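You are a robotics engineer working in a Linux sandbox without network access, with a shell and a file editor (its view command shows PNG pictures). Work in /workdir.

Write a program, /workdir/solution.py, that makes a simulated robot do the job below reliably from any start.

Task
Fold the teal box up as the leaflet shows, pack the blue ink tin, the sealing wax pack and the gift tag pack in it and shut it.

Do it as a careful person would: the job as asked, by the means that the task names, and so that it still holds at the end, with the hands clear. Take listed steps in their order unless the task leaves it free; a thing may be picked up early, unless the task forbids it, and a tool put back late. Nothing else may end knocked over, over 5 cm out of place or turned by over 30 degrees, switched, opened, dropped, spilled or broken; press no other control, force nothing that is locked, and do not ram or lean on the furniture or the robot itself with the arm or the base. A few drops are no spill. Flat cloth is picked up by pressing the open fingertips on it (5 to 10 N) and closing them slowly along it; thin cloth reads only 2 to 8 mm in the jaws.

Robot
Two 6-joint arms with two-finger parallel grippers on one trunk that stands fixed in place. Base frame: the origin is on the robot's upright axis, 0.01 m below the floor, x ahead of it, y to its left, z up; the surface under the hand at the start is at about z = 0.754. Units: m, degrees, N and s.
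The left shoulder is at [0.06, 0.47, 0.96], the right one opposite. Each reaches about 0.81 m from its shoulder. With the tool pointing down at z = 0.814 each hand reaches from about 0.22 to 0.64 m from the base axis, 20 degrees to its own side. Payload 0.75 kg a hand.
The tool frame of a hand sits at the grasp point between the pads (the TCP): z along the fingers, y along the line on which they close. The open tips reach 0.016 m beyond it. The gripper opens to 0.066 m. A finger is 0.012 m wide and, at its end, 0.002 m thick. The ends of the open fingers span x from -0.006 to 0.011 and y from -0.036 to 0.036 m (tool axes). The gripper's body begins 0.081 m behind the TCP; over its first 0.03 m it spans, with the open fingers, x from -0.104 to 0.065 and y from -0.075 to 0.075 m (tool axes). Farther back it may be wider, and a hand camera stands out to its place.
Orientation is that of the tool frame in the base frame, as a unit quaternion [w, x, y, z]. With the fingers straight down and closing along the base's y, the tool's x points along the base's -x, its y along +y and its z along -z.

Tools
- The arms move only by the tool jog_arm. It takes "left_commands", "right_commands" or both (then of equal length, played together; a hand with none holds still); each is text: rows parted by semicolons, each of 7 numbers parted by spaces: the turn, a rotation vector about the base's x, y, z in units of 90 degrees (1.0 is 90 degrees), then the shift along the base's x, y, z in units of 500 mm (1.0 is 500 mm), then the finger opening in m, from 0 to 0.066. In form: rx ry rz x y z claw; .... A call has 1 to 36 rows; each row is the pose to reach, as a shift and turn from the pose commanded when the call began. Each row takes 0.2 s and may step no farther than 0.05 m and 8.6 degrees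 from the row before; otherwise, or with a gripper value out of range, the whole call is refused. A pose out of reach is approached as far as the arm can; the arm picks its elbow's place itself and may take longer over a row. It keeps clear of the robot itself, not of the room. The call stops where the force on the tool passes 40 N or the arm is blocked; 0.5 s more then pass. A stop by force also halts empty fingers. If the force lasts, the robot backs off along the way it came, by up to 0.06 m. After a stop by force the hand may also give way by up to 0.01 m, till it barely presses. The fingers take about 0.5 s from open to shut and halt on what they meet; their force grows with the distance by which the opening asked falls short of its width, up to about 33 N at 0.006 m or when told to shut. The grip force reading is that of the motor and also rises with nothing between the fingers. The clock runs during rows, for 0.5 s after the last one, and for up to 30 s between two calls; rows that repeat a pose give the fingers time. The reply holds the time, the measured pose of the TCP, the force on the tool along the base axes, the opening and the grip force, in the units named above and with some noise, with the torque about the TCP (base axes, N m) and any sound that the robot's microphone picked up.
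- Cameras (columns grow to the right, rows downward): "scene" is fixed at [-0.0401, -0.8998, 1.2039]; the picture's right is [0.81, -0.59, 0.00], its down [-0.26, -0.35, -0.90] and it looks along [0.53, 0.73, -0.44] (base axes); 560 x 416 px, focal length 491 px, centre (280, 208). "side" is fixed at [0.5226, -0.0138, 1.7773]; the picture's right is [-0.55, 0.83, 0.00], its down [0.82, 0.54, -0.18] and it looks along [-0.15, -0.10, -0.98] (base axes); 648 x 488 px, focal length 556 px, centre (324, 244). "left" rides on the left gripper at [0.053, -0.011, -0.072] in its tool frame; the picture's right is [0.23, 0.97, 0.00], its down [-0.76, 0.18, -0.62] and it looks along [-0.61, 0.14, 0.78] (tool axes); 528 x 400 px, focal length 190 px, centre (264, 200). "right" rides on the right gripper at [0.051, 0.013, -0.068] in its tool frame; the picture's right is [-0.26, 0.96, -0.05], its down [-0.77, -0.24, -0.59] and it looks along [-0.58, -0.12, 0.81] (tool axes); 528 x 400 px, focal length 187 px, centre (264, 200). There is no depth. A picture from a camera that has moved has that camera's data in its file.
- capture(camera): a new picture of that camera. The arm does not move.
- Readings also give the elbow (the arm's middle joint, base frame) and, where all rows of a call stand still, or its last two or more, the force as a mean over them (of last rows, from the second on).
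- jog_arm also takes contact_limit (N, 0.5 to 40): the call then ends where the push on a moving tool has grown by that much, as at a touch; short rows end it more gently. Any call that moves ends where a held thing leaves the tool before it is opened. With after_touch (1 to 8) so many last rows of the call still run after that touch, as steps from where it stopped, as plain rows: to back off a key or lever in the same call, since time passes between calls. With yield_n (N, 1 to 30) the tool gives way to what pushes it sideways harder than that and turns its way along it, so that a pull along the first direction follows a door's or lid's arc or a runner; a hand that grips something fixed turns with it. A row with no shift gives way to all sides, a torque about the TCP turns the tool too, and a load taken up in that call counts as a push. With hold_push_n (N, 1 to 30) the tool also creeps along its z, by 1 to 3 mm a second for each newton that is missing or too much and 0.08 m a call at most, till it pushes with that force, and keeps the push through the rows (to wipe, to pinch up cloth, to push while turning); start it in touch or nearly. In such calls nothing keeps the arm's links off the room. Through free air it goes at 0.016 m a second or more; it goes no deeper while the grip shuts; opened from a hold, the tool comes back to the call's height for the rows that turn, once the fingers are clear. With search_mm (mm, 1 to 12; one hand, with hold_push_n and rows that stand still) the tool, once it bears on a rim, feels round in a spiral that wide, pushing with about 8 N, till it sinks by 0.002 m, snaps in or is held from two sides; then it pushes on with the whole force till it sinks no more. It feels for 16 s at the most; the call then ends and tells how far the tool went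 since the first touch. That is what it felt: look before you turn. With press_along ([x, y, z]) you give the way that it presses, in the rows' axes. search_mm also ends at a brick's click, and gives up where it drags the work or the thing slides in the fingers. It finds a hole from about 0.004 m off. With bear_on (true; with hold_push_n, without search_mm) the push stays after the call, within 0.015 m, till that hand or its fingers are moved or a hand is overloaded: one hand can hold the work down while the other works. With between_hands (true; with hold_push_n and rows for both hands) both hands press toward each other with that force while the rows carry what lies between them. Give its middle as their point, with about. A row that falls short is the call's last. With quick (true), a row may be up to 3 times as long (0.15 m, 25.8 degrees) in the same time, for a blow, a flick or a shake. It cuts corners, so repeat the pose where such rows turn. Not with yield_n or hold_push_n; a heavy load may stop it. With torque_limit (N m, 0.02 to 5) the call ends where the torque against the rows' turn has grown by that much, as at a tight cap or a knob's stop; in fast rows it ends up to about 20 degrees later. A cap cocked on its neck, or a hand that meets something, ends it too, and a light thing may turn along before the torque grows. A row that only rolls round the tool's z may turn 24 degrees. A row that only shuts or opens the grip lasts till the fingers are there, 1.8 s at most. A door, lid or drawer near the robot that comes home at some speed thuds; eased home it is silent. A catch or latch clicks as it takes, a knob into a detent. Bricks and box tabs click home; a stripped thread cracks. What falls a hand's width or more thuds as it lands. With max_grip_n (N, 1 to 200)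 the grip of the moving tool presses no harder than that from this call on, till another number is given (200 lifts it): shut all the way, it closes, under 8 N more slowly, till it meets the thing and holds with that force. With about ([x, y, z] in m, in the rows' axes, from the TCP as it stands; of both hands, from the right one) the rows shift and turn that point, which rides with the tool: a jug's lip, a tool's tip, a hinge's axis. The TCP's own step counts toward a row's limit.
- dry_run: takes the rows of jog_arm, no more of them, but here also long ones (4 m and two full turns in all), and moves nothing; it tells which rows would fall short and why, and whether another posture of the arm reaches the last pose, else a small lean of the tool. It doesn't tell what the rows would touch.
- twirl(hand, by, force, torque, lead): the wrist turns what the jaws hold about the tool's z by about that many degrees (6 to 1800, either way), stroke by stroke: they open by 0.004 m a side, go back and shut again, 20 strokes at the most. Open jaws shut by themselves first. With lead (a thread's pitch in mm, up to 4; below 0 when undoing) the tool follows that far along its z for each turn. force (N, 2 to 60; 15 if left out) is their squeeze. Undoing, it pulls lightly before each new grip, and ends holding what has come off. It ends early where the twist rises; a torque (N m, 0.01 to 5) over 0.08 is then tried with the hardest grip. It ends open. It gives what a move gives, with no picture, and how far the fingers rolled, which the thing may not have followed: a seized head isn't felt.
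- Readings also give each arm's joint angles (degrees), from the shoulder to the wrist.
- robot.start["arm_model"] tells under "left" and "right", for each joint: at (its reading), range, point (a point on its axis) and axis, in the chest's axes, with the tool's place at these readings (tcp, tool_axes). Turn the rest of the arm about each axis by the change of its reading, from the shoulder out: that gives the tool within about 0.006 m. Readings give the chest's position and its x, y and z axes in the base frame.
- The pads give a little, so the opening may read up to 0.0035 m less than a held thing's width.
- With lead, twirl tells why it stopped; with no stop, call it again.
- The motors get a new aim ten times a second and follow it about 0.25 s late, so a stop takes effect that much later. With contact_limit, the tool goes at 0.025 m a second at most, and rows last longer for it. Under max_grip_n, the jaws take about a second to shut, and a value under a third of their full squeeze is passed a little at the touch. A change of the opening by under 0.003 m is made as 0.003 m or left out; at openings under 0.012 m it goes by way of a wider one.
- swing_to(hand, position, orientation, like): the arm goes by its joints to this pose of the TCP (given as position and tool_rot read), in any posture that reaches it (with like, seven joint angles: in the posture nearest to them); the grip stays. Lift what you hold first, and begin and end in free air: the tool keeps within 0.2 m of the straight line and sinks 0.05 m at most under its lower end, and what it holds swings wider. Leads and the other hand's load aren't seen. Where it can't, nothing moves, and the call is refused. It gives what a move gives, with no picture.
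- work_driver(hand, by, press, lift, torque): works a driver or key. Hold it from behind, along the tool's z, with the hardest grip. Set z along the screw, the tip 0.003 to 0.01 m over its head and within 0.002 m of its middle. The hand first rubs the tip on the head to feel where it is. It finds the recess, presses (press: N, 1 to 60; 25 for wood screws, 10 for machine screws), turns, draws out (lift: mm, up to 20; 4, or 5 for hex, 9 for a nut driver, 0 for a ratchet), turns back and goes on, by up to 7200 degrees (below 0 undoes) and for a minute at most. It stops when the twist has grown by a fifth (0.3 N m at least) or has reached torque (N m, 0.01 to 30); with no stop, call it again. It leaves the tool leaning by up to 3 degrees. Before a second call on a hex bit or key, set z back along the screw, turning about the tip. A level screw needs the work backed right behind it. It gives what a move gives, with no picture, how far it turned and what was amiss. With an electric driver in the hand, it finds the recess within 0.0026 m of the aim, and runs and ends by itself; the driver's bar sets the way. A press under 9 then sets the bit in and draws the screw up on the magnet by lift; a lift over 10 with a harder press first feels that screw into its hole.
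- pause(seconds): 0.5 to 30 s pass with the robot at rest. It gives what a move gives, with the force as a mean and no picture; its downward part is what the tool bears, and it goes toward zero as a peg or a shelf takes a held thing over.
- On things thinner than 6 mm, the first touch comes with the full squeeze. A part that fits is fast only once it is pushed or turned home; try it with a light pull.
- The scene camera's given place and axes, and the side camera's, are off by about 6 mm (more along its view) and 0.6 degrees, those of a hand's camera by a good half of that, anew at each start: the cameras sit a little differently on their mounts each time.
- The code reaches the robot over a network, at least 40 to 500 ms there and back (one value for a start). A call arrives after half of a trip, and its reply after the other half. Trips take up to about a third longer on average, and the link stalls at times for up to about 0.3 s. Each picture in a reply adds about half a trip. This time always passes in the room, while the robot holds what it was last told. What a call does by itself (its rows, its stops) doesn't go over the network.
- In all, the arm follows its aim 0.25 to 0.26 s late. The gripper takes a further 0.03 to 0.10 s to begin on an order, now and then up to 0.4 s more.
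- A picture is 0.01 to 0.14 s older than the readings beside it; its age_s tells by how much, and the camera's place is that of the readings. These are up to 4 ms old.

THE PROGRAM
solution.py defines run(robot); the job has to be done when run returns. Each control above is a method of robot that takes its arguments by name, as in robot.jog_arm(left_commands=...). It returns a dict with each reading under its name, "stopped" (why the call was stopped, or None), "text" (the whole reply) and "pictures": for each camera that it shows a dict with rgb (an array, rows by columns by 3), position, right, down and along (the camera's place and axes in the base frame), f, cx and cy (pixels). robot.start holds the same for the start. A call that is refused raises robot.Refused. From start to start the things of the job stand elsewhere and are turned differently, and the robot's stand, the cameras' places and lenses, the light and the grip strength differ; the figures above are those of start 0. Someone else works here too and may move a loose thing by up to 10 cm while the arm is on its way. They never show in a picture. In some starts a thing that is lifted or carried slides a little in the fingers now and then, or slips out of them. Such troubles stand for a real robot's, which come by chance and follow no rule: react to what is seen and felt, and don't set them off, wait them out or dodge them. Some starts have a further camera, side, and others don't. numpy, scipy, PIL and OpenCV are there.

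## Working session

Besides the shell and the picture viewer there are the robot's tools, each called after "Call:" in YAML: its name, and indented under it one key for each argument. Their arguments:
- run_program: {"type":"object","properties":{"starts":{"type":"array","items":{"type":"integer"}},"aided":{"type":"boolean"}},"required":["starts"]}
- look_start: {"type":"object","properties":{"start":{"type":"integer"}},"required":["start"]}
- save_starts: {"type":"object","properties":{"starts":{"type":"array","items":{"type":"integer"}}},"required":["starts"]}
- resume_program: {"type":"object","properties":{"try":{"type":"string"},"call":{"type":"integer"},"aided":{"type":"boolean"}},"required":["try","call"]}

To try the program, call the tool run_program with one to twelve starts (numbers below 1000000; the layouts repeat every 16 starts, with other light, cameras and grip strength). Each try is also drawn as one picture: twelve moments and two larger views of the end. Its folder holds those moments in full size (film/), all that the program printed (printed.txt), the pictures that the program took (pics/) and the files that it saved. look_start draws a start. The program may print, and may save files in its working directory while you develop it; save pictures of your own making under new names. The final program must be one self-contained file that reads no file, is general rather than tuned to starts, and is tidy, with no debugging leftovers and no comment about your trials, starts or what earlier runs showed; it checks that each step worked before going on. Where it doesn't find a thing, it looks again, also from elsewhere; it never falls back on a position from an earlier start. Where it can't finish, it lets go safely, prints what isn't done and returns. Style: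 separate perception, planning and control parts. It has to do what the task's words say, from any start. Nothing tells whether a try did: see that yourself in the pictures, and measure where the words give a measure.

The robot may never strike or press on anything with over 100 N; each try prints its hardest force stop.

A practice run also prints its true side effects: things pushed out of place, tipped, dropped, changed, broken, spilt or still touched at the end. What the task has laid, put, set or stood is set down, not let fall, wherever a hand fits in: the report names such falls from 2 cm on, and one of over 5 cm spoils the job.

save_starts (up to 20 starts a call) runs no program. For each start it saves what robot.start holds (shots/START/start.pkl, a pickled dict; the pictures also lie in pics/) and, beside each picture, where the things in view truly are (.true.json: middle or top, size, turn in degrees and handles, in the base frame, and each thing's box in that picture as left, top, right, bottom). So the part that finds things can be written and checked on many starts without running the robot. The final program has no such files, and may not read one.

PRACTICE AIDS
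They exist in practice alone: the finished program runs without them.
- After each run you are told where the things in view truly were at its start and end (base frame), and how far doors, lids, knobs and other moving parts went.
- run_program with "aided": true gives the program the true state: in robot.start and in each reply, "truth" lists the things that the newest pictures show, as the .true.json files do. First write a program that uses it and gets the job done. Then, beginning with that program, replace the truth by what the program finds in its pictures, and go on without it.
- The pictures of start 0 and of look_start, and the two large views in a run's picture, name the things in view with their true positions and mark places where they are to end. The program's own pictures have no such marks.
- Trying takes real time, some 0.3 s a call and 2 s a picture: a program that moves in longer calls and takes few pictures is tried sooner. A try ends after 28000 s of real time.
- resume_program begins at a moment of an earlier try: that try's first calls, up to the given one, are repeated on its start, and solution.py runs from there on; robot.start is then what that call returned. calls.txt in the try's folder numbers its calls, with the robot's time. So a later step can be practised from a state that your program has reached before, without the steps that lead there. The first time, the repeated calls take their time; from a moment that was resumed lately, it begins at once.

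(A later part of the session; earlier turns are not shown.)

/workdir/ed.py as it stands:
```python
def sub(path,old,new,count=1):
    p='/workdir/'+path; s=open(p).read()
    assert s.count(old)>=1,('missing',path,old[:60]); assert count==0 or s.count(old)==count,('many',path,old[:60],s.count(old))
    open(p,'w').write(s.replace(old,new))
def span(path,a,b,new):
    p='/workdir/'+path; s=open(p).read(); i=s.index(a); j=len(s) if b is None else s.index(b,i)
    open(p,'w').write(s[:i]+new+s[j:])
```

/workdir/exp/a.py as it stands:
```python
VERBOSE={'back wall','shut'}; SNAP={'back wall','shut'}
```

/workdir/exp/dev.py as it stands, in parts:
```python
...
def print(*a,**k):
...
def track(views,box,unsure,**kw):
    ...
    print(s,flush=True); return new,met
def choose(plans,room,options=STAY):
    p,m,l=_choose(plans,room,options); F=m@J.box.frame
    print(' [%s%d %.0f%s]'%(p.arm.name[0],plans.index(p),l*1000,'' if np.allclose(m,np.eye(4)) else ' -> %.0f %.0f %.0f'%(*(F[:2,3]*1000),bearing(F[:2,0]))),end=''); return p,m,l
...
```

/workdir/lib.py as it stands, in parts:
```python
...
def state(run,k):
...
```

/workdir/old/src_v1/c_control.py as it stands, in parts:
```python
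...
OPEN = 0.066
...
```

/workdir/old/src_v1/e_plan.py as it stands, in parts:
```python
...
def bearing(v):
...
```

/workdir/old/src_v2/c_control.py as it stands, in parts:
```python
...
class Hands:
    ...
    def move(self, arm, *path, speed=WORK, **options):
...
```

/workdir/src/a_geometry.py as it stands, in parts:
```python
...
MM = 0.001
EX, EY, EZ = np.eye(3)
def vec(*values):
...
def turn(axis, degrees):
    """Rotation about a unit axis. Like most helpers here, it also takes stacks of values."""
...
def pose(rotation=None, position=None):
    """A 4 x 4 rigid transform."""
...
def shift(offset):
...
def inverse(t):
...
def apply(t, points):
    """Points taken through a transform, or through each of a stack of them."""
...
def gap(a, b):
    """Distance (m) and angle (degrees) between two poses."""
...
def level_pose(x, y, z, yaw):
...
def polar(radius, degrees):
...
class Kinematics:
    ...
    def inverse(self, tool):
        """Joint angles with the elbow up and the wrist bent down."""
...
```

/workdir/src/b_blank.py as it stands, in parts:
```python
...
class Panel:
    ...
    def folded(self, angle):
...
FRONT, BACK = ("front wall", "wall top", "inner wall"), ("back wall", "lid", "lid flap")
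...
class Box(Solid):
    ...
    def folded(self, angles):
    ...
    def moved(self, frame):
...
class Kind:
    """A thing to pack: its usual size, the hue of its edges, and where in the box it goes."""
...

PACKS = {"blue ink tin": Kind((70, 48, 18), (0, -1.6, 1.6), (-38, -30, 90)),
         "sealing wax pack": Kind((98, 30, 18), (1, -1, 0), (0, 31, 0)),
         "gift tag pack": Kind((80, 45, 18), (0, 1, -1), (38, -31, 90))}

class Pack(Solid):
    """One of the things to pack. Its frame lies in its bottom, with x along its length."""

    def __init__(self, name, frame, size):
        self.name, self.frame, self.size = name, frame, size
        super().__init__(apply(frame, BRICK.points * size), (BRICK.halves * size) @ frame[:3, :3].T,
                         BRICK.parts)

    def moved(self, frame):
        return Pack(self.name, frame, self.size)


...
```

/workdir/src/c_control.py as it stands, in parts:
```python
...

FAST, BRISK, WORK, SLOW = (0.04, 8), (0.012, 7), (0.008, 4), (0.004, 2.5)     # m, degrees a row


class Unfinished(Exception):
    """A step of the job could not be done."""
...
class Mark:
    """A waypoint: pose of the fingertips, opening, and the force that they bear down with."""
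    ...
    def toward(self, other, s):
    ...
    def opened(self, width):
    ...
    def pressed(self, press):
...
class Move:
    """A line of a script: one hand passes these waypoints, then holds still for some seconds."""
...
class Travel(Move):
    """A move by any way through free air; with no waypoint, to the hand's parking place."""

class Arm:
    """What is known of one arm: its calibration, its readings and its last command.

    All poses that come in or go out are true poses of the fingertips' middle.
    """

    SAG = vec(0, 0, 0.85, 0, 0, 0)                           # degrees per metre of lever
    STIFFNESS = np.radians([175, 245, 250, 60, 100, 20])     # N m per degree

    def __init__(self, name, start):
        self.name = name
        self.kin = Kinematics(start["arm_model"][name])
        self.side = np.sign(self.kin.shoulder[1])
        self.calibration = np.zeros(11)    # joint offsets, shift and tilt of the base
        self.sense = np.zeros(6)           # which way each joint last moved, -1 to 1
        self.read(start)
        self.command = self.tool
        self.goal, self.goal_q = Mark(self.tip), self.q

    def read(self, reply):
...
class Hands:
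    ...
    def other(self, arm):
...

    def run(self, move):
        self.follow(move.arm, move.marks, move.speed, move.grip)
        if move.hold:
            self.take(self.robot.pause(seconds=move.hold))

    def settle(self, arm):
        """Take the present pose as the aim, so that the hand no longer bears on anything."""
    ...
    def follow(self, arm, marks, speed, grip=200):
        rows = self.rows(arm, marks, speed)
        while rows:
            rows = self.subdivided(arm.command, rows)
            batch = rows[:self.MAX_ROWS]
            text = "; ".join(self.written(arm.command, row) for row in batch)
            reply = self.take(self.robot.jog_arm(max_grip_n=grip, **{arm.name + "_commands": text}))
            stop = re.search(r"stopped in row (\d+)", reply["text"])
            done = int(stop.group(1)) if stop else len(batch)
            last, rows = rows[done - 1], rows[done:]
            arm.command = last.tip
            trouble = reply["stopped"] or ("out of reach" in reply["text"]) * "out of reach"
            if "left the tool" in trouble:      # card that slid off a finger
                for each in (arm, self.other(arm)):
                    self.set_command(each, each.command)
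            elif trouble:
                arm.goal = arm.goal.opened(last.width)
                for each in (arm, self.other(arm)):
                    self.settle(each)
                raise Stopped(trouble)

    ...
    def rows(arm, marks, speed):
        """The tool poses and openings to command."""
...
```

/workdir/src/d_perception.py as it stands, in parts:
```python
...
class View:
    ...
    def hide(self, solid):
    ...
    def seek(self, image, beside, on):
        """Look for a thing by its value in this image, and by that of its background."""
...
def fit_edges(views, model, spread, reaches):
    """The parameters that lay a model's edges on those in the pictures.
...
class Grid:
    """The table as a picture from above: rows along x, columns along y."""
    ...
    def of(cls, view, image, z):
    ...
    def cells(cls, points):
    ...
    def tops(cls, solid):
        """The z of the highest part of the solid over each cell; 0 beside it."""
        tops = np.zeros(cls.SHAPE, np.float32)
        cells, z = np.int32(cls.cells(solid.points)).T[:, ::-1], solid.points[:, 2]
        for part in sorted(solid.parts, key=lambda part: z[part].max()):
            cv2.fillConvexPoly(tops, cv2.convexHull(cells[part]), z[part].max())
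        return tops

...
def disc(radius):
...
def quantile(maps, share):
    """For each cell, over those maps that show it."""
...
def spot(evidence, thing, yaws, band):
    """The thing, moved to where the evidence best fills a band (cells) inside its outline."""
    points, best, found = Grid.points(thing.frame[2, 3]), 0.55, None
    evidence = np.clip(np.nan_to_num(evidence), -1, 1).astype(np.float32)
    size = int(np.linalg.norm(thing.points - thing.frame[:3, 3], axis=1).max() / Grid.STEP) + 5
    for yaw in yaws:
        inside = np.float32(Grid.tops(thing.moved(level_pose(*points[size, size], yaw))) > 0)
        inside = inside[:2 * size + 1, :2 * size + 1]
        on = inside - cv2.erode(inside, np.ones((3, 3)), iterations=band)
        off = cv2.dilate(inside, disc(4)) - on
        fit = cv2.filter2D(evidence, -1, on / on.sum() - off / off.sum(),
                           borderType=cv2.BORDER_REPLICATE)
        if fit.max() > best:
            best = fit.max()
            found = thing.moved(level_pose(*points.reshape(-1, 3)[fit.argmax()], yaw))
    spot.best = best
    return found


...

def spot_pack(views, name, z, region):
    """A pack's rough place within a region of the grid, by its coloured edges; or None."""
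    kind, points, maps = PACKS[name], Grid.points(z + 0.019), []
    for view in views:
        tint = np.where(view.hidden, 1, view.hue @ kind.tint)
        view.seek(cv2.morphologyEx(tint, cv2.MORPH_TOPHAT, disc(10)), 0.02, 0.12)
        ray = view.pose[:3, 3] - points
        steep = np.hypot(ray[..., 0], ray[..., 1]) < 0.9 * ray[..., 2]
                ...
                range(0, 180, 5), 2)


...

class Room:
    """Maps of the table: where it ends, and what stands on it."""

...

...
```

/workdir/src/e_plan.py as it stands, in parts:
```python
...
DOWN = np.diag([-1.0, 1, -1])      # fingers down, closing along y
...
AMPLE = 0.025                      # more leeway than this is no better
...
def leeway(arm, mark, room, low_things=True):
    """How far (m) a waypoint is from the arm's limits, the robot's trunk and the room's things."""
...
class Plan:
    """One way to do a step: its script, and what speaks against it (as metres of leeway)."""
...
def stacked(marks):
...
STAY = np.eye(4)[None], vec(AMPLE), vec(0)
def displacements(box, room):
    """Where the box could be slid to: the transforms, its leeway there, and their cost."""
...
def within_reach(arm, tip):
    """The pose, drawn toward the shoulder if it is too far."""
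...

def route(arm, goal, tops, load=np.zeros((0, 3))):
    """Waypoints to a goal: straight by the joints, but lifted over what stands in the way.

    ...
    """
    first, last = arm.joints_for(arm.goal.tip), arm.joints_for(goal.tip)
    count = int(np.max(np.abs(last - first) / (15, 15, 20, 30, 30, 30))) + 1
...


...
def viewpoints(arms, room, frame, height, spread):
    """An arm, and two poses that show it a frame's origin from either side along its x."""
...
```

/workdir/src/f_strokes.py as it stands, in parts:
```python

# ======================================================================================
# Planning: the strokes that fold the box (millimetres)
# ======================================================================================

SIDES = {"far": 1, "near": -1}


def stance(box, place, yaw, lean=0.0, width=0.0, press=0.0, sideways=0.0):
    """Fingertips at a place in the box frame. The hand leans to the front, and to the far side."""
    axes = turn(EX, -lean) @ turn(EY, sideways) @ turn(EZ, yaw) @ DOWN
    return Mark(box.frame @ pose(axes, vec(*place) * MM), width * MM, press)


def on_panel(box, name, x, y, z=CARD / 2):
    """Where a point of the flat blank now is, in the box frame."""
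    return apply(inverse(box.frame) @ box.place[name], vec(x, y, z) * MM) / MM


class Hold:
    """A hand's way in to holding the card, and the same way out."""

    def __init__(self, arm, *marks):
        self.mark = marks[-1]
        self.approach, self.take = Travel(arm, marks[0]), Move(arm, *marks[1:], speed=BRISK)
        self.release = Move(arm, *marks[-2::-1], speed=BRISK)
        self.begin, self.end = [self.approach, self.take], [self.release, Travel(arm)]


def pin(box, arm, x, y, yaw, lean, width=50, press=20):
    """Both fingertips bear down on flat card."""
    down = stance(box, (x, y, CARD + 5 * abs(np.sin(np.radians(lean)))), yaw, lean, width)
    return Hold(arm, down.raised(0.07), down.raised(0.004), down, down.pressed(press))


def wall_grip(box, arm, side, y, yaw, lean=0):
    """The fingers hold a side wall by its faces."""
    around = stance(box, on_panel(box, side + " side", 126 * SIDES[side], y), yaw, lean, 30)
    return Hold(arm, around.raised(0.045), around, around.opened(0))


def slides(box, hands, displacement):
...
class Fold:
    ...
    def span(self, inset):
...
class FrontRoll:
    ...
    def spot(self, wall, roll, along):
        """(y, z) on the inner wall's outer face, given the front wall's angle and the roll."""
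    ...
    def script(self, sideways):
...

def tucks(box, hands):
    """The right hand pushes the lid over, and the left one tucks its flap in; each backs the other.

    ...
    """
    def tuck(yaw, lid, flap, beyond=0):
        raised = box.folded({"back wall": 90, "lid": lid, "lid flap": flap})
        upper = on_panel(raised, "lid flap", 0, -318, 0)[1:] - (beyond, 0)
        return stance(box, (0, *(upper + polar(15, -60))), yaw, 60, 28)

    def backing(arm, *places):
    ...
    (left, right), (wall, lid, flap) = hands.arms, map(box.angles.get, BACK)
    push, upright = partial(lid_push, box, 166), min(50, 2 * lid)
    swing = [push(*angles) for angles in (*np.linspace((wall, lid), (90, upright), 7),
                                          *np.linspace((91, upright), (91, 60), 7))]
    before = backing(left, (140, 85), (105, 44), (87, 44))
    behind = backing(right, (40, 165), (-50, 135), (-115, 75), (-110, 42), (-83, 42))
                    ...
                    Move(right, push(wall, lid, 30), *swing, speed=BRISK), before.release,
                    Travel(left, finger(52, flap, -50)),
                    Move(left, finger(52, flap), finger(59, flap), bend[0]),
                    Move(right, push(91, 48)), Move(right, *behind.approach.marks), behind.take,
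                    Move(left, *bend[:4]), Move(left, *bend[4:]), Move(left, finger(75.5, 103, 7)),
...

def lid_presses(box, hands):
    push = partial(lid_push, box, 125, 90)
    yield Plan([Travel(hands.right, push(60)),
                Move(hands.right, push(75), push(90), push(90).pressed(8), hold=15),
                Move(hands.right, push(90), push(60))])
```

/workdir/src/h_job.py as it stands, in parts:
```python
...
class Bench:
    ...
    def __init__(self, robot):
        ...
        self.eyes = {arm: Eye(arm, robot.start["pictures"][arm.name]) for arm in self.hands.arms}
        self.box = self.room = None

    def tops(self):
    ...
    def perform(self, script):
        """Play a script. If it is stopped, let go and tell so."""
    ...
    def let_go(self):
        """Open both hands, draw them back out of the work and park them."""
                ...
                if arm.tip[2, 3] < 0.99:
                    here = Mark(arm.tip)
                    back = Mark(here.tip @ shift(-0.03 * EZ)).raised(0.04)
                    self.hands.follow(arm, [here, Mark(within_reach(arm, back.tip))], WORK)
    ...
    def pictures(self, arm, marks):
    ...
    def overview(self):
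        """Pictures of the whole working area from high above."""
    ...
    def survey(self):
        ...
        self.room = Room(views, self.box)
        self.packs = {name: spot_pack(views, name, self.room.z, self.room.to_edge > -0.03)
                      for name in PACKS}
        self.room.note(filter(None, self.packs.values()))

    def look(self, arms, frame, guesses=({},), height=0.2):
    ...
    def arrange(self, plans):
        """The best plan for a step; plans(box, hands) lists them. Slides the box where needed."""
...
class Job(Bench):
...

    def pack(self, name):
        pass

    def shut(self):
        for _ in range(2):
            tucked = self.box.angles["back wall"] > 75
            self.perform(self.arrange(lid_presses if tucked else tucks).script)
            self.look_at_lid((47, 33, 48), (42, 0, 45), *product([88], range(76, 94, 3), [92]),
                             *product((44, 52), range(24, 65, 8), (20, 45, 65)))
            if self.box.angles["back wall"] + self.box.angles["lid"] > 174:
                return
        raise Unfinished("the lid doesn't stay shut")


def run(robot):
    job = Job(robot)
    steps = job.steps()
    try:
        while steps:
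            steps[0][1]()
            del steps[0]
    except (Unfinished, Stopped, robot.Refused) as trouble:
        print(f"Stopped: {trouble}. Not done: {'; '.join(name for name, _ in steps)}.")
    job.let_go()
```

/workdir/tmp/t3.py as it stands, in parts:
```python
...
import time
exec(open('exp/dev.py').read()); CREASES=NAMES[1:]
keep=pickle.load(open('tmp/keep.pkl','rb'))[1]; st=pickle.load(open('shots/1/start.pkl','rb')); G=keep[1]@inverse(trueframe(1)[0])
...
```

View /workdir/tmp/m.png

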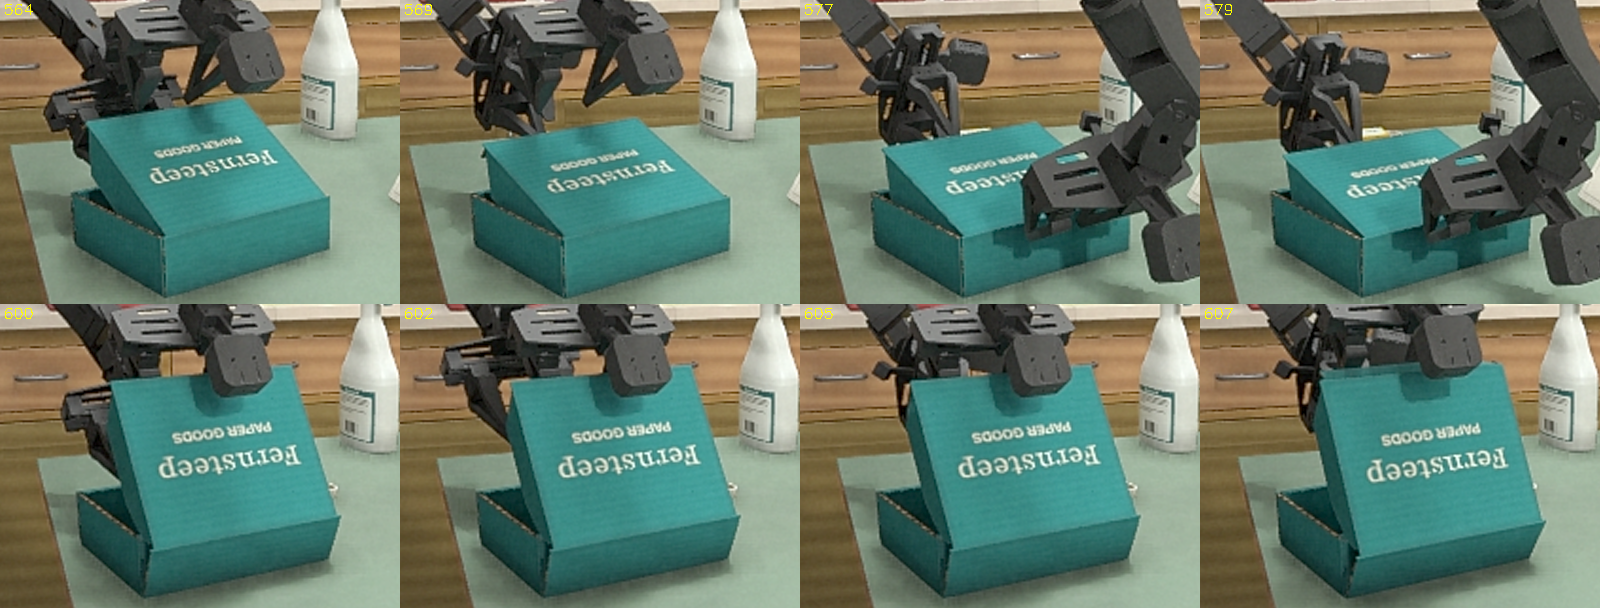

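```bash
cd /workdir && ./py - <<'E'
from ed import *
p='src/f_strokes.py'
sub(p,'''    def tuck(yaw, lid, flap, beyond=0):''','''    def tuck(yaw, lid, flap, beyond=0, off=0):''')
sub(p,'''0, -318, 0)[1:]''','''0, -318, -off)[1:]''')
sub(p,"partial(lid_push, box, 166), min","partial(lid_push, box, 166 if lid < 15 else 125), min")
sub(p,'''                    Travel(left, finger(52, flap, -50)),
                    Move(left, finger(52, flap), finger(59, flap), bend[0]),
''','''                    Travel(left, finger(60, flap, -70, 8)),
                    Move(left, finger(60, flap, -8, 10), finger(60.5, flap + 4), bend[0]),
''')
sub(p,"before = backing(left, (140, 85),","before = backing(left, (150, 85),")
E
./mk a
```

```text
(no output)
```

Call:
resume_program:
  try: "057_start7"
  call: 554
  aided: true

```text
start 7: the program ran to its end; ended at 1295 s after 59 calls; force stops 0; side effects: order box hangs over the edge; picture: runs/064_start7/film.png
truly, at the start (base frame, m): teal box middle [0.454, -0.204, 0.75], turned 173.0 degrees; blue ink tin middle [0.536, 0.052, 0.762], turned -168.0 degrees; teal box inside top [0.453, -0.205, 0.752], turned 173.0 degrees; sealing wax pack middle [0.526, 0.165, 0.763], turned 176.0 degrees; gift tag pack middle [0.509, 0.238, 0.762], turned -3.0 degrees; teal box right side middle [0.334, -0.189, 0.75], turned to 0.0 degrees (shut 90.0, open 0.0); teal box right front ear middle [0.347, -0.082, 0.75], turned to -0.0 degrees (shut 90.0, open 0.0); picking tray middle [0.518, 0.139, 0.755], turned 6.0 degrees; teal box right back ear middle [0.321, -0.295, 0.75], turned to 0.0 degrees (shut 90.0, open 0.0); teal box inner wall middle [0.474, -0.037, 0.75], turned to -0.0 degrees (shut 90.0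, open 0.0); teal box front wall middle [0.467, -0.096, 0.75], turned to -0.0 degrees (shut 90.0, open 0.0); teal box wall top middle [0.471, -0.066, 0.75], turned to -0.0 degrees (shut 90.0, open 0.0); teal box back wall middle [0.44, -0.311, 0.75], turned to -0.0 degrees (shut 90.0, open 0.0); teal box right lid wing middle [0.318, -0.403, 0.75], turned to 0.0 degrees (shut 90.0, open 0.0); teal box left side middle [0.573, -0.219, 0.75], turned to 0.0 degrees (shut 90.0, open 0.0); teal box left front ear middle [0.587, -0.112, 0.75], turned to -0.0 degrees (shut 90.0, open 0.0)
truly, at the end (base frame, m): teal box middle [0.319, 0.002, 0.75], turned 161.0 degrees; blue ink tin middle [0.535, 0.054, 0.762], turned -168.0 degrees; teal box inside top [0.319, 0.0, 0.752], turned 161.0 degrees; sealing wax pack middle [0.526, 0.167, 0.763], turned 176.0 degrees; gift tag pack middle [0.51, 0.239, 0.762], turned -3.0 degrees; teal box lid flap middle [0.28, -0.117, 0.957], turned to 49.8 degrees (shut 90.0, open 0.0); teal box left lid wing middle [0.368, -0.129, 0.871], turned to 94.8 degrees (shut 90.0, open 0.0); teal box lid middle [0.278, -0.12, 0.865], turned to 34.7 degrees (shut 90.0, open 0.0); teal box right lid wing middle [0.201, -0.073, 0.871], turned to 93.6 degrees (shut 90.0, open 0.0); teal box wall top middle [0.344, 0.076, 0.804], turned to 89.2 degrees (shut 90.0, open 0.0); teal box left back ear middle [0.356, -0.093, 0.777], turned to 90.0 degrees (shut 90.0, open 0.0); teal box back wall middle [0.288, -0.093, 0.77], turned to 47.1 degrees (shut 90.0, open 0.0); teal box front wall middle [0.345, 0.079, 0.777], turned to 89.5 degrees (shut 90.0, open 0.0); teal box inner wall middle [0.343, 0.073, 0.778], turned to 90.1 degrees (shut 90.0, open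 0.0); picking tray middle [0.518, 0.141, 0.755], turned 6.0 degrees; teal box right back ear middle [0.233, -0.052, 0.777], turned to 90.2 degrees (shut 90.0, open 0.0)
truly, parts that move: teal box right side turns from 90 (shut) to 0 (open) degrees: 0 at the start, 0 to 89.5 on the way, 89.5 at the end; teal box right front ear turns from 90 (shut) to 0 (open) degrees: -0 at the start, -0 to 90.1 on the way, 89.6 at the end; teal box right back ear turns from 90 (shut) to 0 (open) degrees: 0 at the start, 0 to 90.2 on the way, 90.2 at the end; teal box inner wall turns from 90 (shut) to 0 (open) degrees: -0 at the start, -0 to 90.1 on the way, 90.1 at the end; teal box front wall turns from 90 (shut) to 0 (open) degrees: -0 at the start, -0 to 90.5 on the way, 89.5 at the end; teal box wall top turns from 90 (shut) to 0 (open) degrees: -0 at the start, -0 to 89.2 on the way, 89.2 at the end; teal box back wall turns from 90 (shut) to 0 (open) degrees: -0 at the start, -0 to 90.5 on the way, 47.1 at the end; teal box right lid wing turns from 90 (shut) to 0 (open) degrees: 0 at the start, 0 to 93.7 on the way, 93.6 at the end
shut the lid | 81/35 LF 92/50
  612 met 0.40 moved 1 14 1 err -8 -8 91.0 BW 85/47 lid 91/35 LF 92/50

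FAILED the box can't be made out
```

```bash
cd /workdir && ./last | cut -c1-170 | tail -n +5
```

```text
== shut the lid:  [r0 13]     561   WT=89 FW=90 IW=90 NFE=90 LF=43 FS=90 NS=90 nwing=94 fwing=95 FBE=90 | box -1 -2 0 | l e -1 1 -1 w56 g0 F -2 5 3
     564   LF=48 lid=60 BW=90 | box 0 -0 -0 | r e 0 2 2 w55 g0 F -7 -3 1
     566   | box 0 -1 -0 | l e -1 -1 -1 w56 g0 F 2 -6 -6
     569   LF=53 lid=62 | box 1 -2 -0 | l e 1 -1 2 w28 g0 F 0 -2 3
     571   | box 1 -2 -0 | r e -0 0 -0 w55 g0 F 8 4 -1
     573   | box 1 -2 -0 | r e 0 0 -0 w55 g0 F 6 2 -1
     575   LF=54 NBE=90 | box 0 -1 -0 | r e 0 -2 2 w55 g0 F 3 -1 -2
     577   LF=82 lid=64 | box 1 -1 -1 | l e 2 0 2 w28 g0 F -3 7 5
     579   BW=52 lid=33 | box 2 34 -1 | l e -0 -0 1 w28 g0 F -3 7 3
     581   BW=54 | box 2 32 -1 | l e 1 -7 16 w26 g0 F -3 8 12
     583   BW=45 | box -35 98 -32 | l e -1 -1 1 w28 g0 F 2 -6 -5
     585   lid=42 LF=50 BW=63 | box -54 150 -33 tilt 3 | r e 1 -1 1 w55 g0 F -7 -4 -1
  590 met 0.09 moved -78 121 -24 err 5 -43 9.4 BW 88/47 lid 91/35 LF 92/50
  594 met 0.44 moved -81 126 -32 err -1 -41 1.2 BW 88/47 lid 92/35 LF 92/50
  608 met 0.17 moved -58 150 57 err 6 -8 90.3 BW 89/47 lid 81/35 LF 92/50
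  612 met 0.40 moved 1 14 1 err -8 -8 91.0 BW 85/47 lid 91/35 LF 92/50

FAILED the box can't be made out
```

```bash
cd /workdir && ./py - <<'E'
from ed import *
p='src/f_strokes.py'
span(p,"def tucks(box, hands):","def lid_presses",'''def tucks(box, hands, last):
    """The right hand pushes the lid over, and the left one tucks its flap in; each backs the other.

    The lower finger bends the flap to the last angle while the upper one keeps the lid down.
    """
    def tuck(yaw, lid, flap, lean, away=(0, 0)):
        raised = box.folded({"back wall": 90, "lid": lid, "lid flap": flap})
        lower = on_panel(raised, "lid flap", 0, -317, 0)[1:] + away
        return stance(box, (0, *(lower - polar(17.5, -lean))), yaw, lean, 35)

    def backing(arm, *places):
        return [stance(box, (0, y, z), -90, 45 * arm.side, 56) for y, z in places]

    (left, right), (wall, lid, flap) = hands.arms, map(box.angles.get, BACK)
    push, upright = partial(lid_push, box, 166 if lid < 15 else 125), min(50, 2 * lid)
    swing = [push(*angles) for angles in (*np.linspace((wall, lid), (90, upright), 7),
                                          *np.linspace((91, upright), (91, 60), 7))]
    before = Hold(left, *backing(left, (150, 85), (105, 44), (87, 44)))
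    for finger in (partial(tuck, yaw) for yaw in (0, 180)):
        bend = [finger(*angles, 45) for angles in np.linspace((64, flap + 10), (69, last), 7)]
        yield Plan([Travel(right, push(wall, lid, 45).raised(0.05)), *before.begin,
                    Move(right, push(wall, lid, 30), *swing, speed=BRISK), before.release,
                    Travel(left, finger(55, flap, 60, (60, 0))),
                    Move(left, *[finger(lid, flap + 5, 60) for lid in (55, 59, 63)]),
                    Move(right, push(91, 50), *backing(right, (-50, 135), (-115, 75)), speed=BRISK),
                    Move(right, *backing(right, (-110, 42), (-81, 42))),
                    Move(left, *bend[:4]), Move(left, *bend[4:]), Move(left, finger(78.5, last, 45)),
                    Move(left, finger(78.5, last, 45, (6, 1)), finger(78.5, last, 45, (80, 45))),
                    Move(right, *backing(right, (-125, 42), (-210, 110)), speed=BRISK), Travel(left)])


''')
sub('src/h_job.py',"lid_presses if tucked else tucks)","lid_presses if tucked else partial(tucks, last=104))")
E
./mk a
```

```text
(no output)
```

Call:
resume_program:
  try: "057_start7"
  call: 554
  aided: true

```text
start 7: the program ran to its end; ended at 1289 s after 46 calls; force stops 0; side effects: none; picture: runs/065_start7/film.png
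truly, at the start (base frame, m): teal box middle [0.454, -0.204, 0.75], turned 173.0 degrees; blue ink tin middle [0.536, 0.052, 0.762], turned -168.0 degrees; teal box inside top [0.453, -0.205, 0.752], turned 173.0 degrees; sealing wax pack middle [0.526, 0.165, 0.763], turned 176.0 degrees; gift tag pack middle [0.509, 0.238, 0.762], turned -3.0 degrees; teal box right side middle [0.334, -0.189, 0.75], turned to 0.0 degrees (shut 90.0, open 0.0); teal box right front ear middle [0.347, -0.082, 0.75], turned to -0.0 degrees (shut 90.0, open 0.0); picking tray middle [0.518, 0.139, 0.755], turned 6.0 degrees; teal box right back ear middle [0.321, -0.295, 0.75], turned to 0.0 degrees (shut 90.0, open 0.0); teal box inner wall middle [0.474, -0.037, 0.75], turned to -0.0 degrees (shut 90.0, open 0.0); teal box front wall middle [0.467, -0.096, 0.75], turned to -0.0 degrees (shut 90.0, open 0.0); teal box wall top middle [0.471, -0.066, 0.75], turned to -0.0 degrees (shut 90.0, open 0.0); teal box back wall middle [0.44, -0.311, 0.75], turned to -0.0 degrees (shut 90.0, open 0.0); teal box right lid wing middle [0.318, -0.403, 0.75], turned to 0.0 degrees (shut 90.0, open 0.0); teal box left side middle [0.573, -0.219, 0.75], turned to 0.0 degrees (shut 90.0, open 0.0); teal box left front ear middle [0.587, -0.112, 0.75], turned to -0.0 degrees (shut 90.0, open 0.0)
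truly, at the end (base frame, m): teal box middle [0.413, -0.137, 0.751], turned -166.0 degrees; blue ink tin middle [0.536, 0.052, 0.762], turned -168.0 degrees; teal box inside top [0.414, -0.138, 0.752], turned -166.0 degrees; sealing wax pack middle [0.526, 0.165, 0.763], turned 176.0 degrees; gift tag pack middle [0.509, 0.238, 0.762], turned -3.0 degrees; teal box right back ear middle [0.369, -0.228, 0.777], turned to 89.5 degrees (shut 90.0, open 0.0); teal box back wall middle [0.433, -0.217, 0.777], turned to 87.8 degrees (shut 90.0, open 0.0); teal box right lid wing middle [0.329, -0.162, 0.78], turned to 93.2 degrees (shut 90.0, open 0.0); teal box right side middle [0.322, -0.159, 0.777], turned to 89.7 degrees (shut 90.0, open 0.0); teal box lid middle [0.415, -0.143, 0.8], turned to 94.7 degrees (shut 90.0, open 0.0); teal box left back ear middle [0.495, -0.198, 0.777], turned to 89.5 degrees (shut 90.0, open 0.0); teal box wall top middle [0.395, -0.06, 0.804], turned to 89.2 degrees (shut 90.0, open 0.0); teal box left lid wing middle [0.5, -0.12, 0.78], turned to 94.5 degrees (shut 90.0, open 0.0); teal box lid flap middle [0.397, -0.068, 0.775], turned to 85.1 degrees (shut 90.0, open 0.0); teal box inner wall middle [0.396, -0.064, 0.778], turned to 90.1 degrees (shut 90.0, open 0.0); teal box left side middle [0.505, -0.114, 0.777], turned to 89.7 degrees (shut 90.0, open 0.0)
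truly, parts that move: teal box right side turns from 90 (shut) to 0 (open) degrees: 0 at the start, 0 to 89.7 on the way, 89.7 at the end; teal box right front ear turns from 90 (shut) to 0 (open) degrees: -0 at the start, -0 to 89.6 on the way, 89.6 at the end; teal box right back ear turns from 90 (shut) to 0 (open) degrees: 0 at the start, 0 to 90.2 on the way, 89.5 at the end; teal box inner wall turns from 90 (shut) to 0 (open) degrees: -0 at the start, -0 to 90.1 on the way, 90.1 at the end; teal box front wall turns from 90 (shut) to 0 (open) degrees: -0 at the start, -0 to 89.5 on the way, 89.5 at the end; teal box wall top turns from 90 (shut) to 0 (open) degrees: -0 at the start, -0 to 89.2 on the way, 89.2 at the end; teal box back wall turns from 90 (shut) to 0 (open) degrees: -0 at the start, -0 to 90.5 on the way, 87.8 at the end; teal box right lid wing turns from 90 (shut) to 0 (open) degrees: 0 at the start, 0 to 93.7 on the way, 93.2 at the end
shut the lid |  e -0 1 -0 w56 g0 F 8 4 -2
  598 met 0.85 moved -4 -2 0 err -0 2 0.1 BW 89/88 lid 91/95 LF 92/85
MARK call 599 t 1285.9
```

```bash
cd /workdir && ./last | cut -c1-170 | tail -n +5
```

```text
== shut the lid:  [r0 10]     561   WT=89 FW=90 IW=90 NFE=90 LF=43 FS=90 NS=90 nwing=94 fwing=95 FBE=90 | box -1 -2 0 | l e 0 1 -1 w55 g0 F -3 7 2
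     564   LF=51 lid=60 BW=90 | box -0 -1 -0 | r e -0 2 3 w55 g0 F -7 -3 1
     566   | box -0 -1 -0 | l e -0 -0 -0 w55 g0 F 2 -7 -5
     569   lid=63 | box -0 -1 -0 | l e -1 -1 2 w35 g0 F 1 -2 3
     571   NBE=90 | box -0 -1 -1 | r e -1 1 -1 w55 g0 F -5 1 2
     573   LF=54 | box -0 0 -1 | r e 0 -2 -0 w55 g0 F 4 -2 -3
     575   LF=80 lid=67 | box 1 1 -1 | l e 1 1 -0 w35 g0 F -4 11 4
     577   LF=102 BW=89 lid=69 | box 2 1 -1 | l e 4 2 -1 w35 g0 F -3 12 4
     579   LF=99 lid=80 | box 3 1 -1 | l e 4 2 -1 w36 g0 F 1 -0 3
     581   BW=87 lid=82 LF=93 | box 2 5 -1 | l e -1 -1 0 w35 g0 F 3 -8 -3
     583   | box 2 5 -1 | r e -0 1 -0 w55 g0 F 0 0 -4
  588 met 0.81 moved 2 6 -1 err 0 1 0.2 BW 88/87 lid 81/82 LF 92/93
 [r0 25]     592   lid=95 LF=85 | box -4 -4 -0 | r e -2 -3 -6 w56 g0 F 2 1 7
     594   | box -4 -4 0 | r e -0 1 -0 w56 g0 F 8 4 -2
  598 met 0.85 moved -4 -2 0 err -0 2 0.1 BW 89/88 lid 91/95 LF 92/85
MARK call 599 t 1285.9
```

```bash
cd /workdir; cp -r src /tmp/src_065; python3 -c "
from PIL import Image
im=Image.open('runs/065_start7/film.png'); im.crop((0,600,1280,1000)).save('tmp/m.png')"
```

```text
(no output)
```

View /workdir/tmp/m.png

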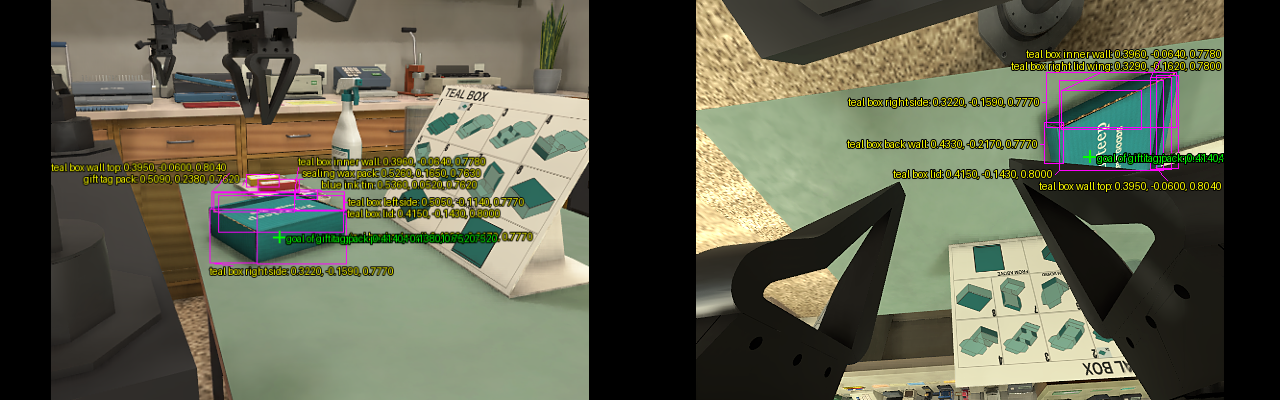

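```bash
cd /workdir && ./py - <<'E'
from ed import *
p='src/f_strokes.py'
s=open(p).read(); i=s.index('def lid_presses')
s=s[:i]+'''def lid_presses(box, hands):
    """One fingertip presses the lid down until the other one lands on the front wall."""
    for arm, yaw, sideways in product(hands.arms, (0, 180), (0, -20)):
        flush = stance(box, (0, 62, 56), yaw, 0, 31, sideways=sideways)
        yield Plan([Travel(arm, flush.raised(0.06)), Move(arm, flush, flush.pressed(9), hold=12),
                    Move(arm, flush, flush.raised(0.06))], 2e-4 * abs(sideways))
'''
open(p,'w').write(s)
open('src/g_packing.py','w').write('''

# ======================================================================================
# Planning: packing
# ======================================================================================

class Packing(Plan):
    """One way to take a pack by its long sides and to set it down in its place in the box."""

    def __init__(self, box, room, pack, arm, flip, lean, way_round):
        self.arm, self.flip, self.lean, self.width = arm, flip, lean, pack.size[1]
        self.slot = PACKS[pack.name].slot @ pose(turn(EZ, way_round))
        limit = leeway(arm, stacked(self.grasp(pack)), room, low_things=False).min()
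        super().__init__(self.placing(box), 1e-4 * abs(lean) + 0.005 * (arm.side < 0),
                         min(limit, AMPLE))

    def around(self, frame, lean, slack):
        axes = turn(EY, lean) @ turn(EZ, self.flip) @ DOWN
        return Mark(frame @ pose(axes, 7 * MM * EZ), min(OPEN, self.width + slack))

    def grasp(self, pack):
        """The open hand over the pack, and round it."""
        around = self.around(pack.frame, self.lean, 0.012)
        return Mark(within_reach(self.arm, around.raised(0.05).tip)), around

    def placing(self, box, slid=0.0):
        """slid is how far the pack sits off the fingers' middle, along its length."""
        frame = box.frame @ self.slot @ shift(vec(-slid, 0, -MM))
        free = self.around(frame, np.clip(self.lean, -24, 24), 0.007)
        return [Travel(self.arm, free.raised(0.068).opened(0)), Move(self.arm, free.opened(0)),
                Release(self.arm, free), Move(self.arm, free.raised(0.068), speed=BRISK)]


def packings(box, hands, room, pack):
    for how in product(hands.arms, (0, 180), (0, 12, -12, 24, -24, 36, -36), (0, 180)):
        yield Packing(box, room, pack, *how)


def in_place(box, pack):
    """Whether the pack lies on the floor, clear of the other places and of the lid's wings."""
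    kind = PACKS[pack.name]
    local = apply(inverse(box.frame @ kind.slot), pack.points)
    return (np.abs(local) < kind.size * (0.5, 0.5, 1) + 0.011).all()
''')
p='src/b_blank.py'
span(p,'PACKS = {"blue','class Pack(','''PACKS = {"blue ink tin": Kind((70, 48, 18), (0, -1.6, 1.6), (-35, 17, 90)),
         "sealing wax pack": Kind((98, 30, 18), (1, -1, 0), (0, -51, 0)),
         "gift tag pack": Kind((80, 45, 18), (0, 1, -1), (35, 17, 90))}


''')
p='src/c_control.py'
sub(p,'''class Arm:
''','''class Release(Move):
    """A move in which the hand lets go of its load."""


class Arm:
''')
sub(p,'''        self.sense = np.zeros(6)           # which way each joint last moved, -1 to 1
''','''        self.sense = np.zeros(6)           # which way each joint last moved, -1 to 1
        self.load = None                   # the pack in the hand, in the frame of the fingertips
''')
sub(p,'''    def run(self, move):
''','''    def run(self, move):
        if isinstance(move, Release):
            self.follow(move.arm, move.marks, SLOW)
            move.arm.load = None
            return
''')
sub(p,'''        rows = self.rows(arm, marks, speed)
        while rows:''','''        rows, grip = self.rows(arm, marks, speed), GENTLE if arm.load else grip
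        while rows:''')
sub(p,'''            if "left the tool" in trouble:      # card that slid off a finger''','''            if "left the tool" in trouble and not arm.load:      # card that slid off a finger''')
sub(p,'''# m, degrees a row
''','''# m, degrees a row
GENTLE = 9                                                                    # N, to grip a pack
''')
p='src/e_plan.py'
span(p,"def route(arm, goal","    first, last = arm.joints_for",'''def route(arm, goal, tops):
    """Waypoints to a goal: straight by the joints, but lifted over what stands in the way."""
    load = arm.load.points if arm.load else np.zeros((0, 3))
''')
p='src/d_perception.py'
sub(p,'''        for part in sorted(solid.parts, key=lambda part: z[part].max()):
            cv2.fillConvexPoly(tops, cv2.convexHull(cells[part]), z[part].max())
''','''        terraces = [(top, part[z[part] > top - 0.03]) for part in solid.parts
                    for top in np.arange(z[part].max(), z[part].min() - MM, -0.03)]
        for top, part in sorted(terraces, key=lambda terrace: terrace[0]):
            cv2.fillConvexPoly(tops, cv2.convexHull(cells[part]), top)
''')
span(p,"def spot_pack(","class Room:",'''def seek_pack(view, name):
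    """A pack is known by its coloured edges."""
    tint = np.where(view.hidden, 1, view.hue @ PACKS[name].tint)
    view.seek(cv2.morphologyEx(tint, cv2.MORPH_TOPHAT, disc(10)), 0.02, 0.12)


def spot_pack(views, name, room):
    """A pack's rough place on the table, or None."""
    points, maps = Grid.points(room.z + 0.019), []
    for view in views:
        seek_pack(view, name)
        ray = view.pose[:3, 3] - points
        steep = np.hypot(ray[..., 0], ray[..., 1]) < 0.9 * ray[..., 2]
        maps.append(np.where(steep, Grid.of(view, view.field, room.z + 0.019), np.nan))
    evidence = np.where(room.to_edge > -0.03, np.nan_to_num(quantile(maps, 0.7), nan=-1), -1)
    return spot(evidence, Pack(name, shift((room.z + 0.003) * EZ), PACKS[name].size),
                range(0, 180, 5), 2)


def measure_pack(views, rough, size_known=False):
    """A spotted pack's exact place and size, and the share of its edges that were met."""
    def model(x):
        return Pack(rough.name, rough.frame @ level_pose(*x[:4]), rough.size + x[4:])
    for view in views:
        seek_pack(view, rough.name)
    unsure = 0.01 * MM if size_known else MM
    spread = np.r_[0.01, 0.01, 2 * unsure, 8, vec(5, 4, 1) * unsure]
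    x, met = fit_edges(views, model, spread, (12, 8, 5, 3, 2))
    return model(x), met.max()


''')
sub(p,"    spot.best = best\n","")
p='src/h_job.py'
sub(p,'''        self.packs = {name: spot_pack(views, name, self.room.z, self.room.to_edge > -0.03)
                      for name in PACKS}
        self.room.note(filter(None, self.packs.values()))
''','''        for name in PACKS:
            self.note(name, spot_pack(views, name, self.room))

    def note(self, name, pack):
        self.packs[name] = pack
        self.room.note(filter(None, self.packs.values()))

    def find(self, name):
        """Look closely where the pack was last seen; if it isn't there, look around."""
        for _ in range(5):
            last, rough = self.packs[name], None
            if last:
                views = self.pictures(*viewpoints(self.hands.arms, self.room, last.frame, 0.2, 0.04))
                rough = spot_pack(views, name, self.room)
            if rough and gap(rough.frame, last.frame)[0] < 0.03:
                pack, met = measure_pack(views, rough)
                if met > 0.5:
                    self.note(name, pack)
                    return pack
            self.note(name, rough or spot_pack(self.overview(), name, self.room))
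        raise Unfinished(f"the {name} was not found")
''')
sub(p,"        self.box = self.room = None\n","        self.box, self.room, self.packs = None, None, {}\n")
sub(p,'''    def pack(self, name):
        pass
''','''    def pack(self, name):
        for _ in range(6):
            pack = self.find(name)
            if in_place(self.box, pack):
                return
            plan = self.arrange(partial(packings, room=self.room, pack=pack))
            try:
                if self.pick(plan, pack):
                    self.place(plan)
            except Stopped:
                self.let_go()
        raise Unfinished(f"the {name} doesn't lie in its place")

    def pick(self, plan, pack):
        """Take the pack up, if a last look shows it still there."""
        arm = plan.arm
        seen, met = measure_pack(self.pictures(arm, plan.grasp(pack)[:1]), pack, size_known=True)
        if met < 0.4 or gap(seen.frame, pack.frame)[0] > 0.01:
            return False
        over, around = plan.grasp(seen)
        self.hands.run(Move(arm, over.toward(around, 0.5).opened(around.width), around))
        arm.load = pack.moved(inverse(around.tip) @ seen.frame)
        self.hands.run(Move(arm, around.opened(0), around.opened(0), speed=FAST, hold=0.5))
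        self.hands.run(Move(arm, over.toward(around, 0.4).opened(0)))
        return True

    def place(self, plan):
        arm, name = plan.arm, plan.arm.load.name
        view, = self.pictures(arm, plan.script[0].marks)
        held = arm.load.moved(arm.tip @ arm.load.frame)
        seen, met = measure_pack([view], held, size_known=True)
        slid = (inverse(held.frame) @ seen.frame)[0, 3] * (met > 0.4)
        view.hide(seen)
        view.seek(view.teal, view.eye.table, view.eye.card)
        box, met = track([view], self.box, [{}])
        if met > 0.4:
            self.box = box
        self.note(name, held.moved(self.box.frame @ plan.slot))
        self.perform(plan.placing(self.box, slid))
''')
sub(p,"                    here = Mark(arm.tip)\n","                    here, arm.load = Mark(arm.tip), None\n")
sub('exp/dev.py',"def choose(plans,room,options=STAY):","""_measure=measure_pack
def measure_pack(views,rough,**kw):
    new,met=_measure(views,rough,**kw); r=J.robot; r.note('measure',(len(views),rough.name,rough.frame,rough.size,new.frame,new.size,met)); d=inverse(rough.frame)@new.frame; t=r.now.get(rough.name)
    s='  %d pack met %.2f moved %.0f %.0f %.0f size %s'%(r.n,met,*(d[:2,3]*1000),bearing(d[:2,0]),(new.size*1000).round())
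    if t: s+=' err %s %.0f'%((-apply(inverse(new.frame),np.array(t['centre']))*1000+new.size[2]*500*EZ).round(),(bearing(new.frame[:2,0])-t.get('yaw',0)+90)%180-90)+(' tilt %s'%t['tilt'] if t.get('tilt') else '')
    d=inverse(J.box.frame@PACKS[rough.name].slot)@new.frame
    if np.abs(d[:3,3]).max()<.03: s+=' slot %.0f %.0f %.0f'%(*(d[:2,3]*1000),(bearing(d[:2,0])+90)%180-90)
    print(s,flush=True); return new,met
def choose(plans,room,options=STAY):""")
E
echo "VERBOSE={'pack','shut'}; SNAP={'pack','shut'}" > exp/a.py; ./mk a; ./py - <<'E'
from lib import *
import time
J=state('057_start7',11)
for n,p in J.packs.items():
    t=time.time(); pl,m,l=choose(list(packings(J.box,J.hands,J.room,p)),J.room,displacements(J.box,J.room)); F=m@J.box.frame
    print(n,pl.arm.name,pl.flip,pl.lean,l,F[:2,3],bearing(F[:2,0]),time.time()-t)
E
```

```text
blue ink tin left 0 -36 0.025 [ 0.42 -0.1 ] 1.7536202641472623e-15 1.245610237121582
sealing wax pack left 180 -24 0.0004836549808609334 [ 0.4  -0.06] -19.999999999999996 2.3449690341949463
gift tag pack left 0 24 0.01135570967470445 [ 0.41 -0.12] 25.000000000000004 3.1109583377838135
```

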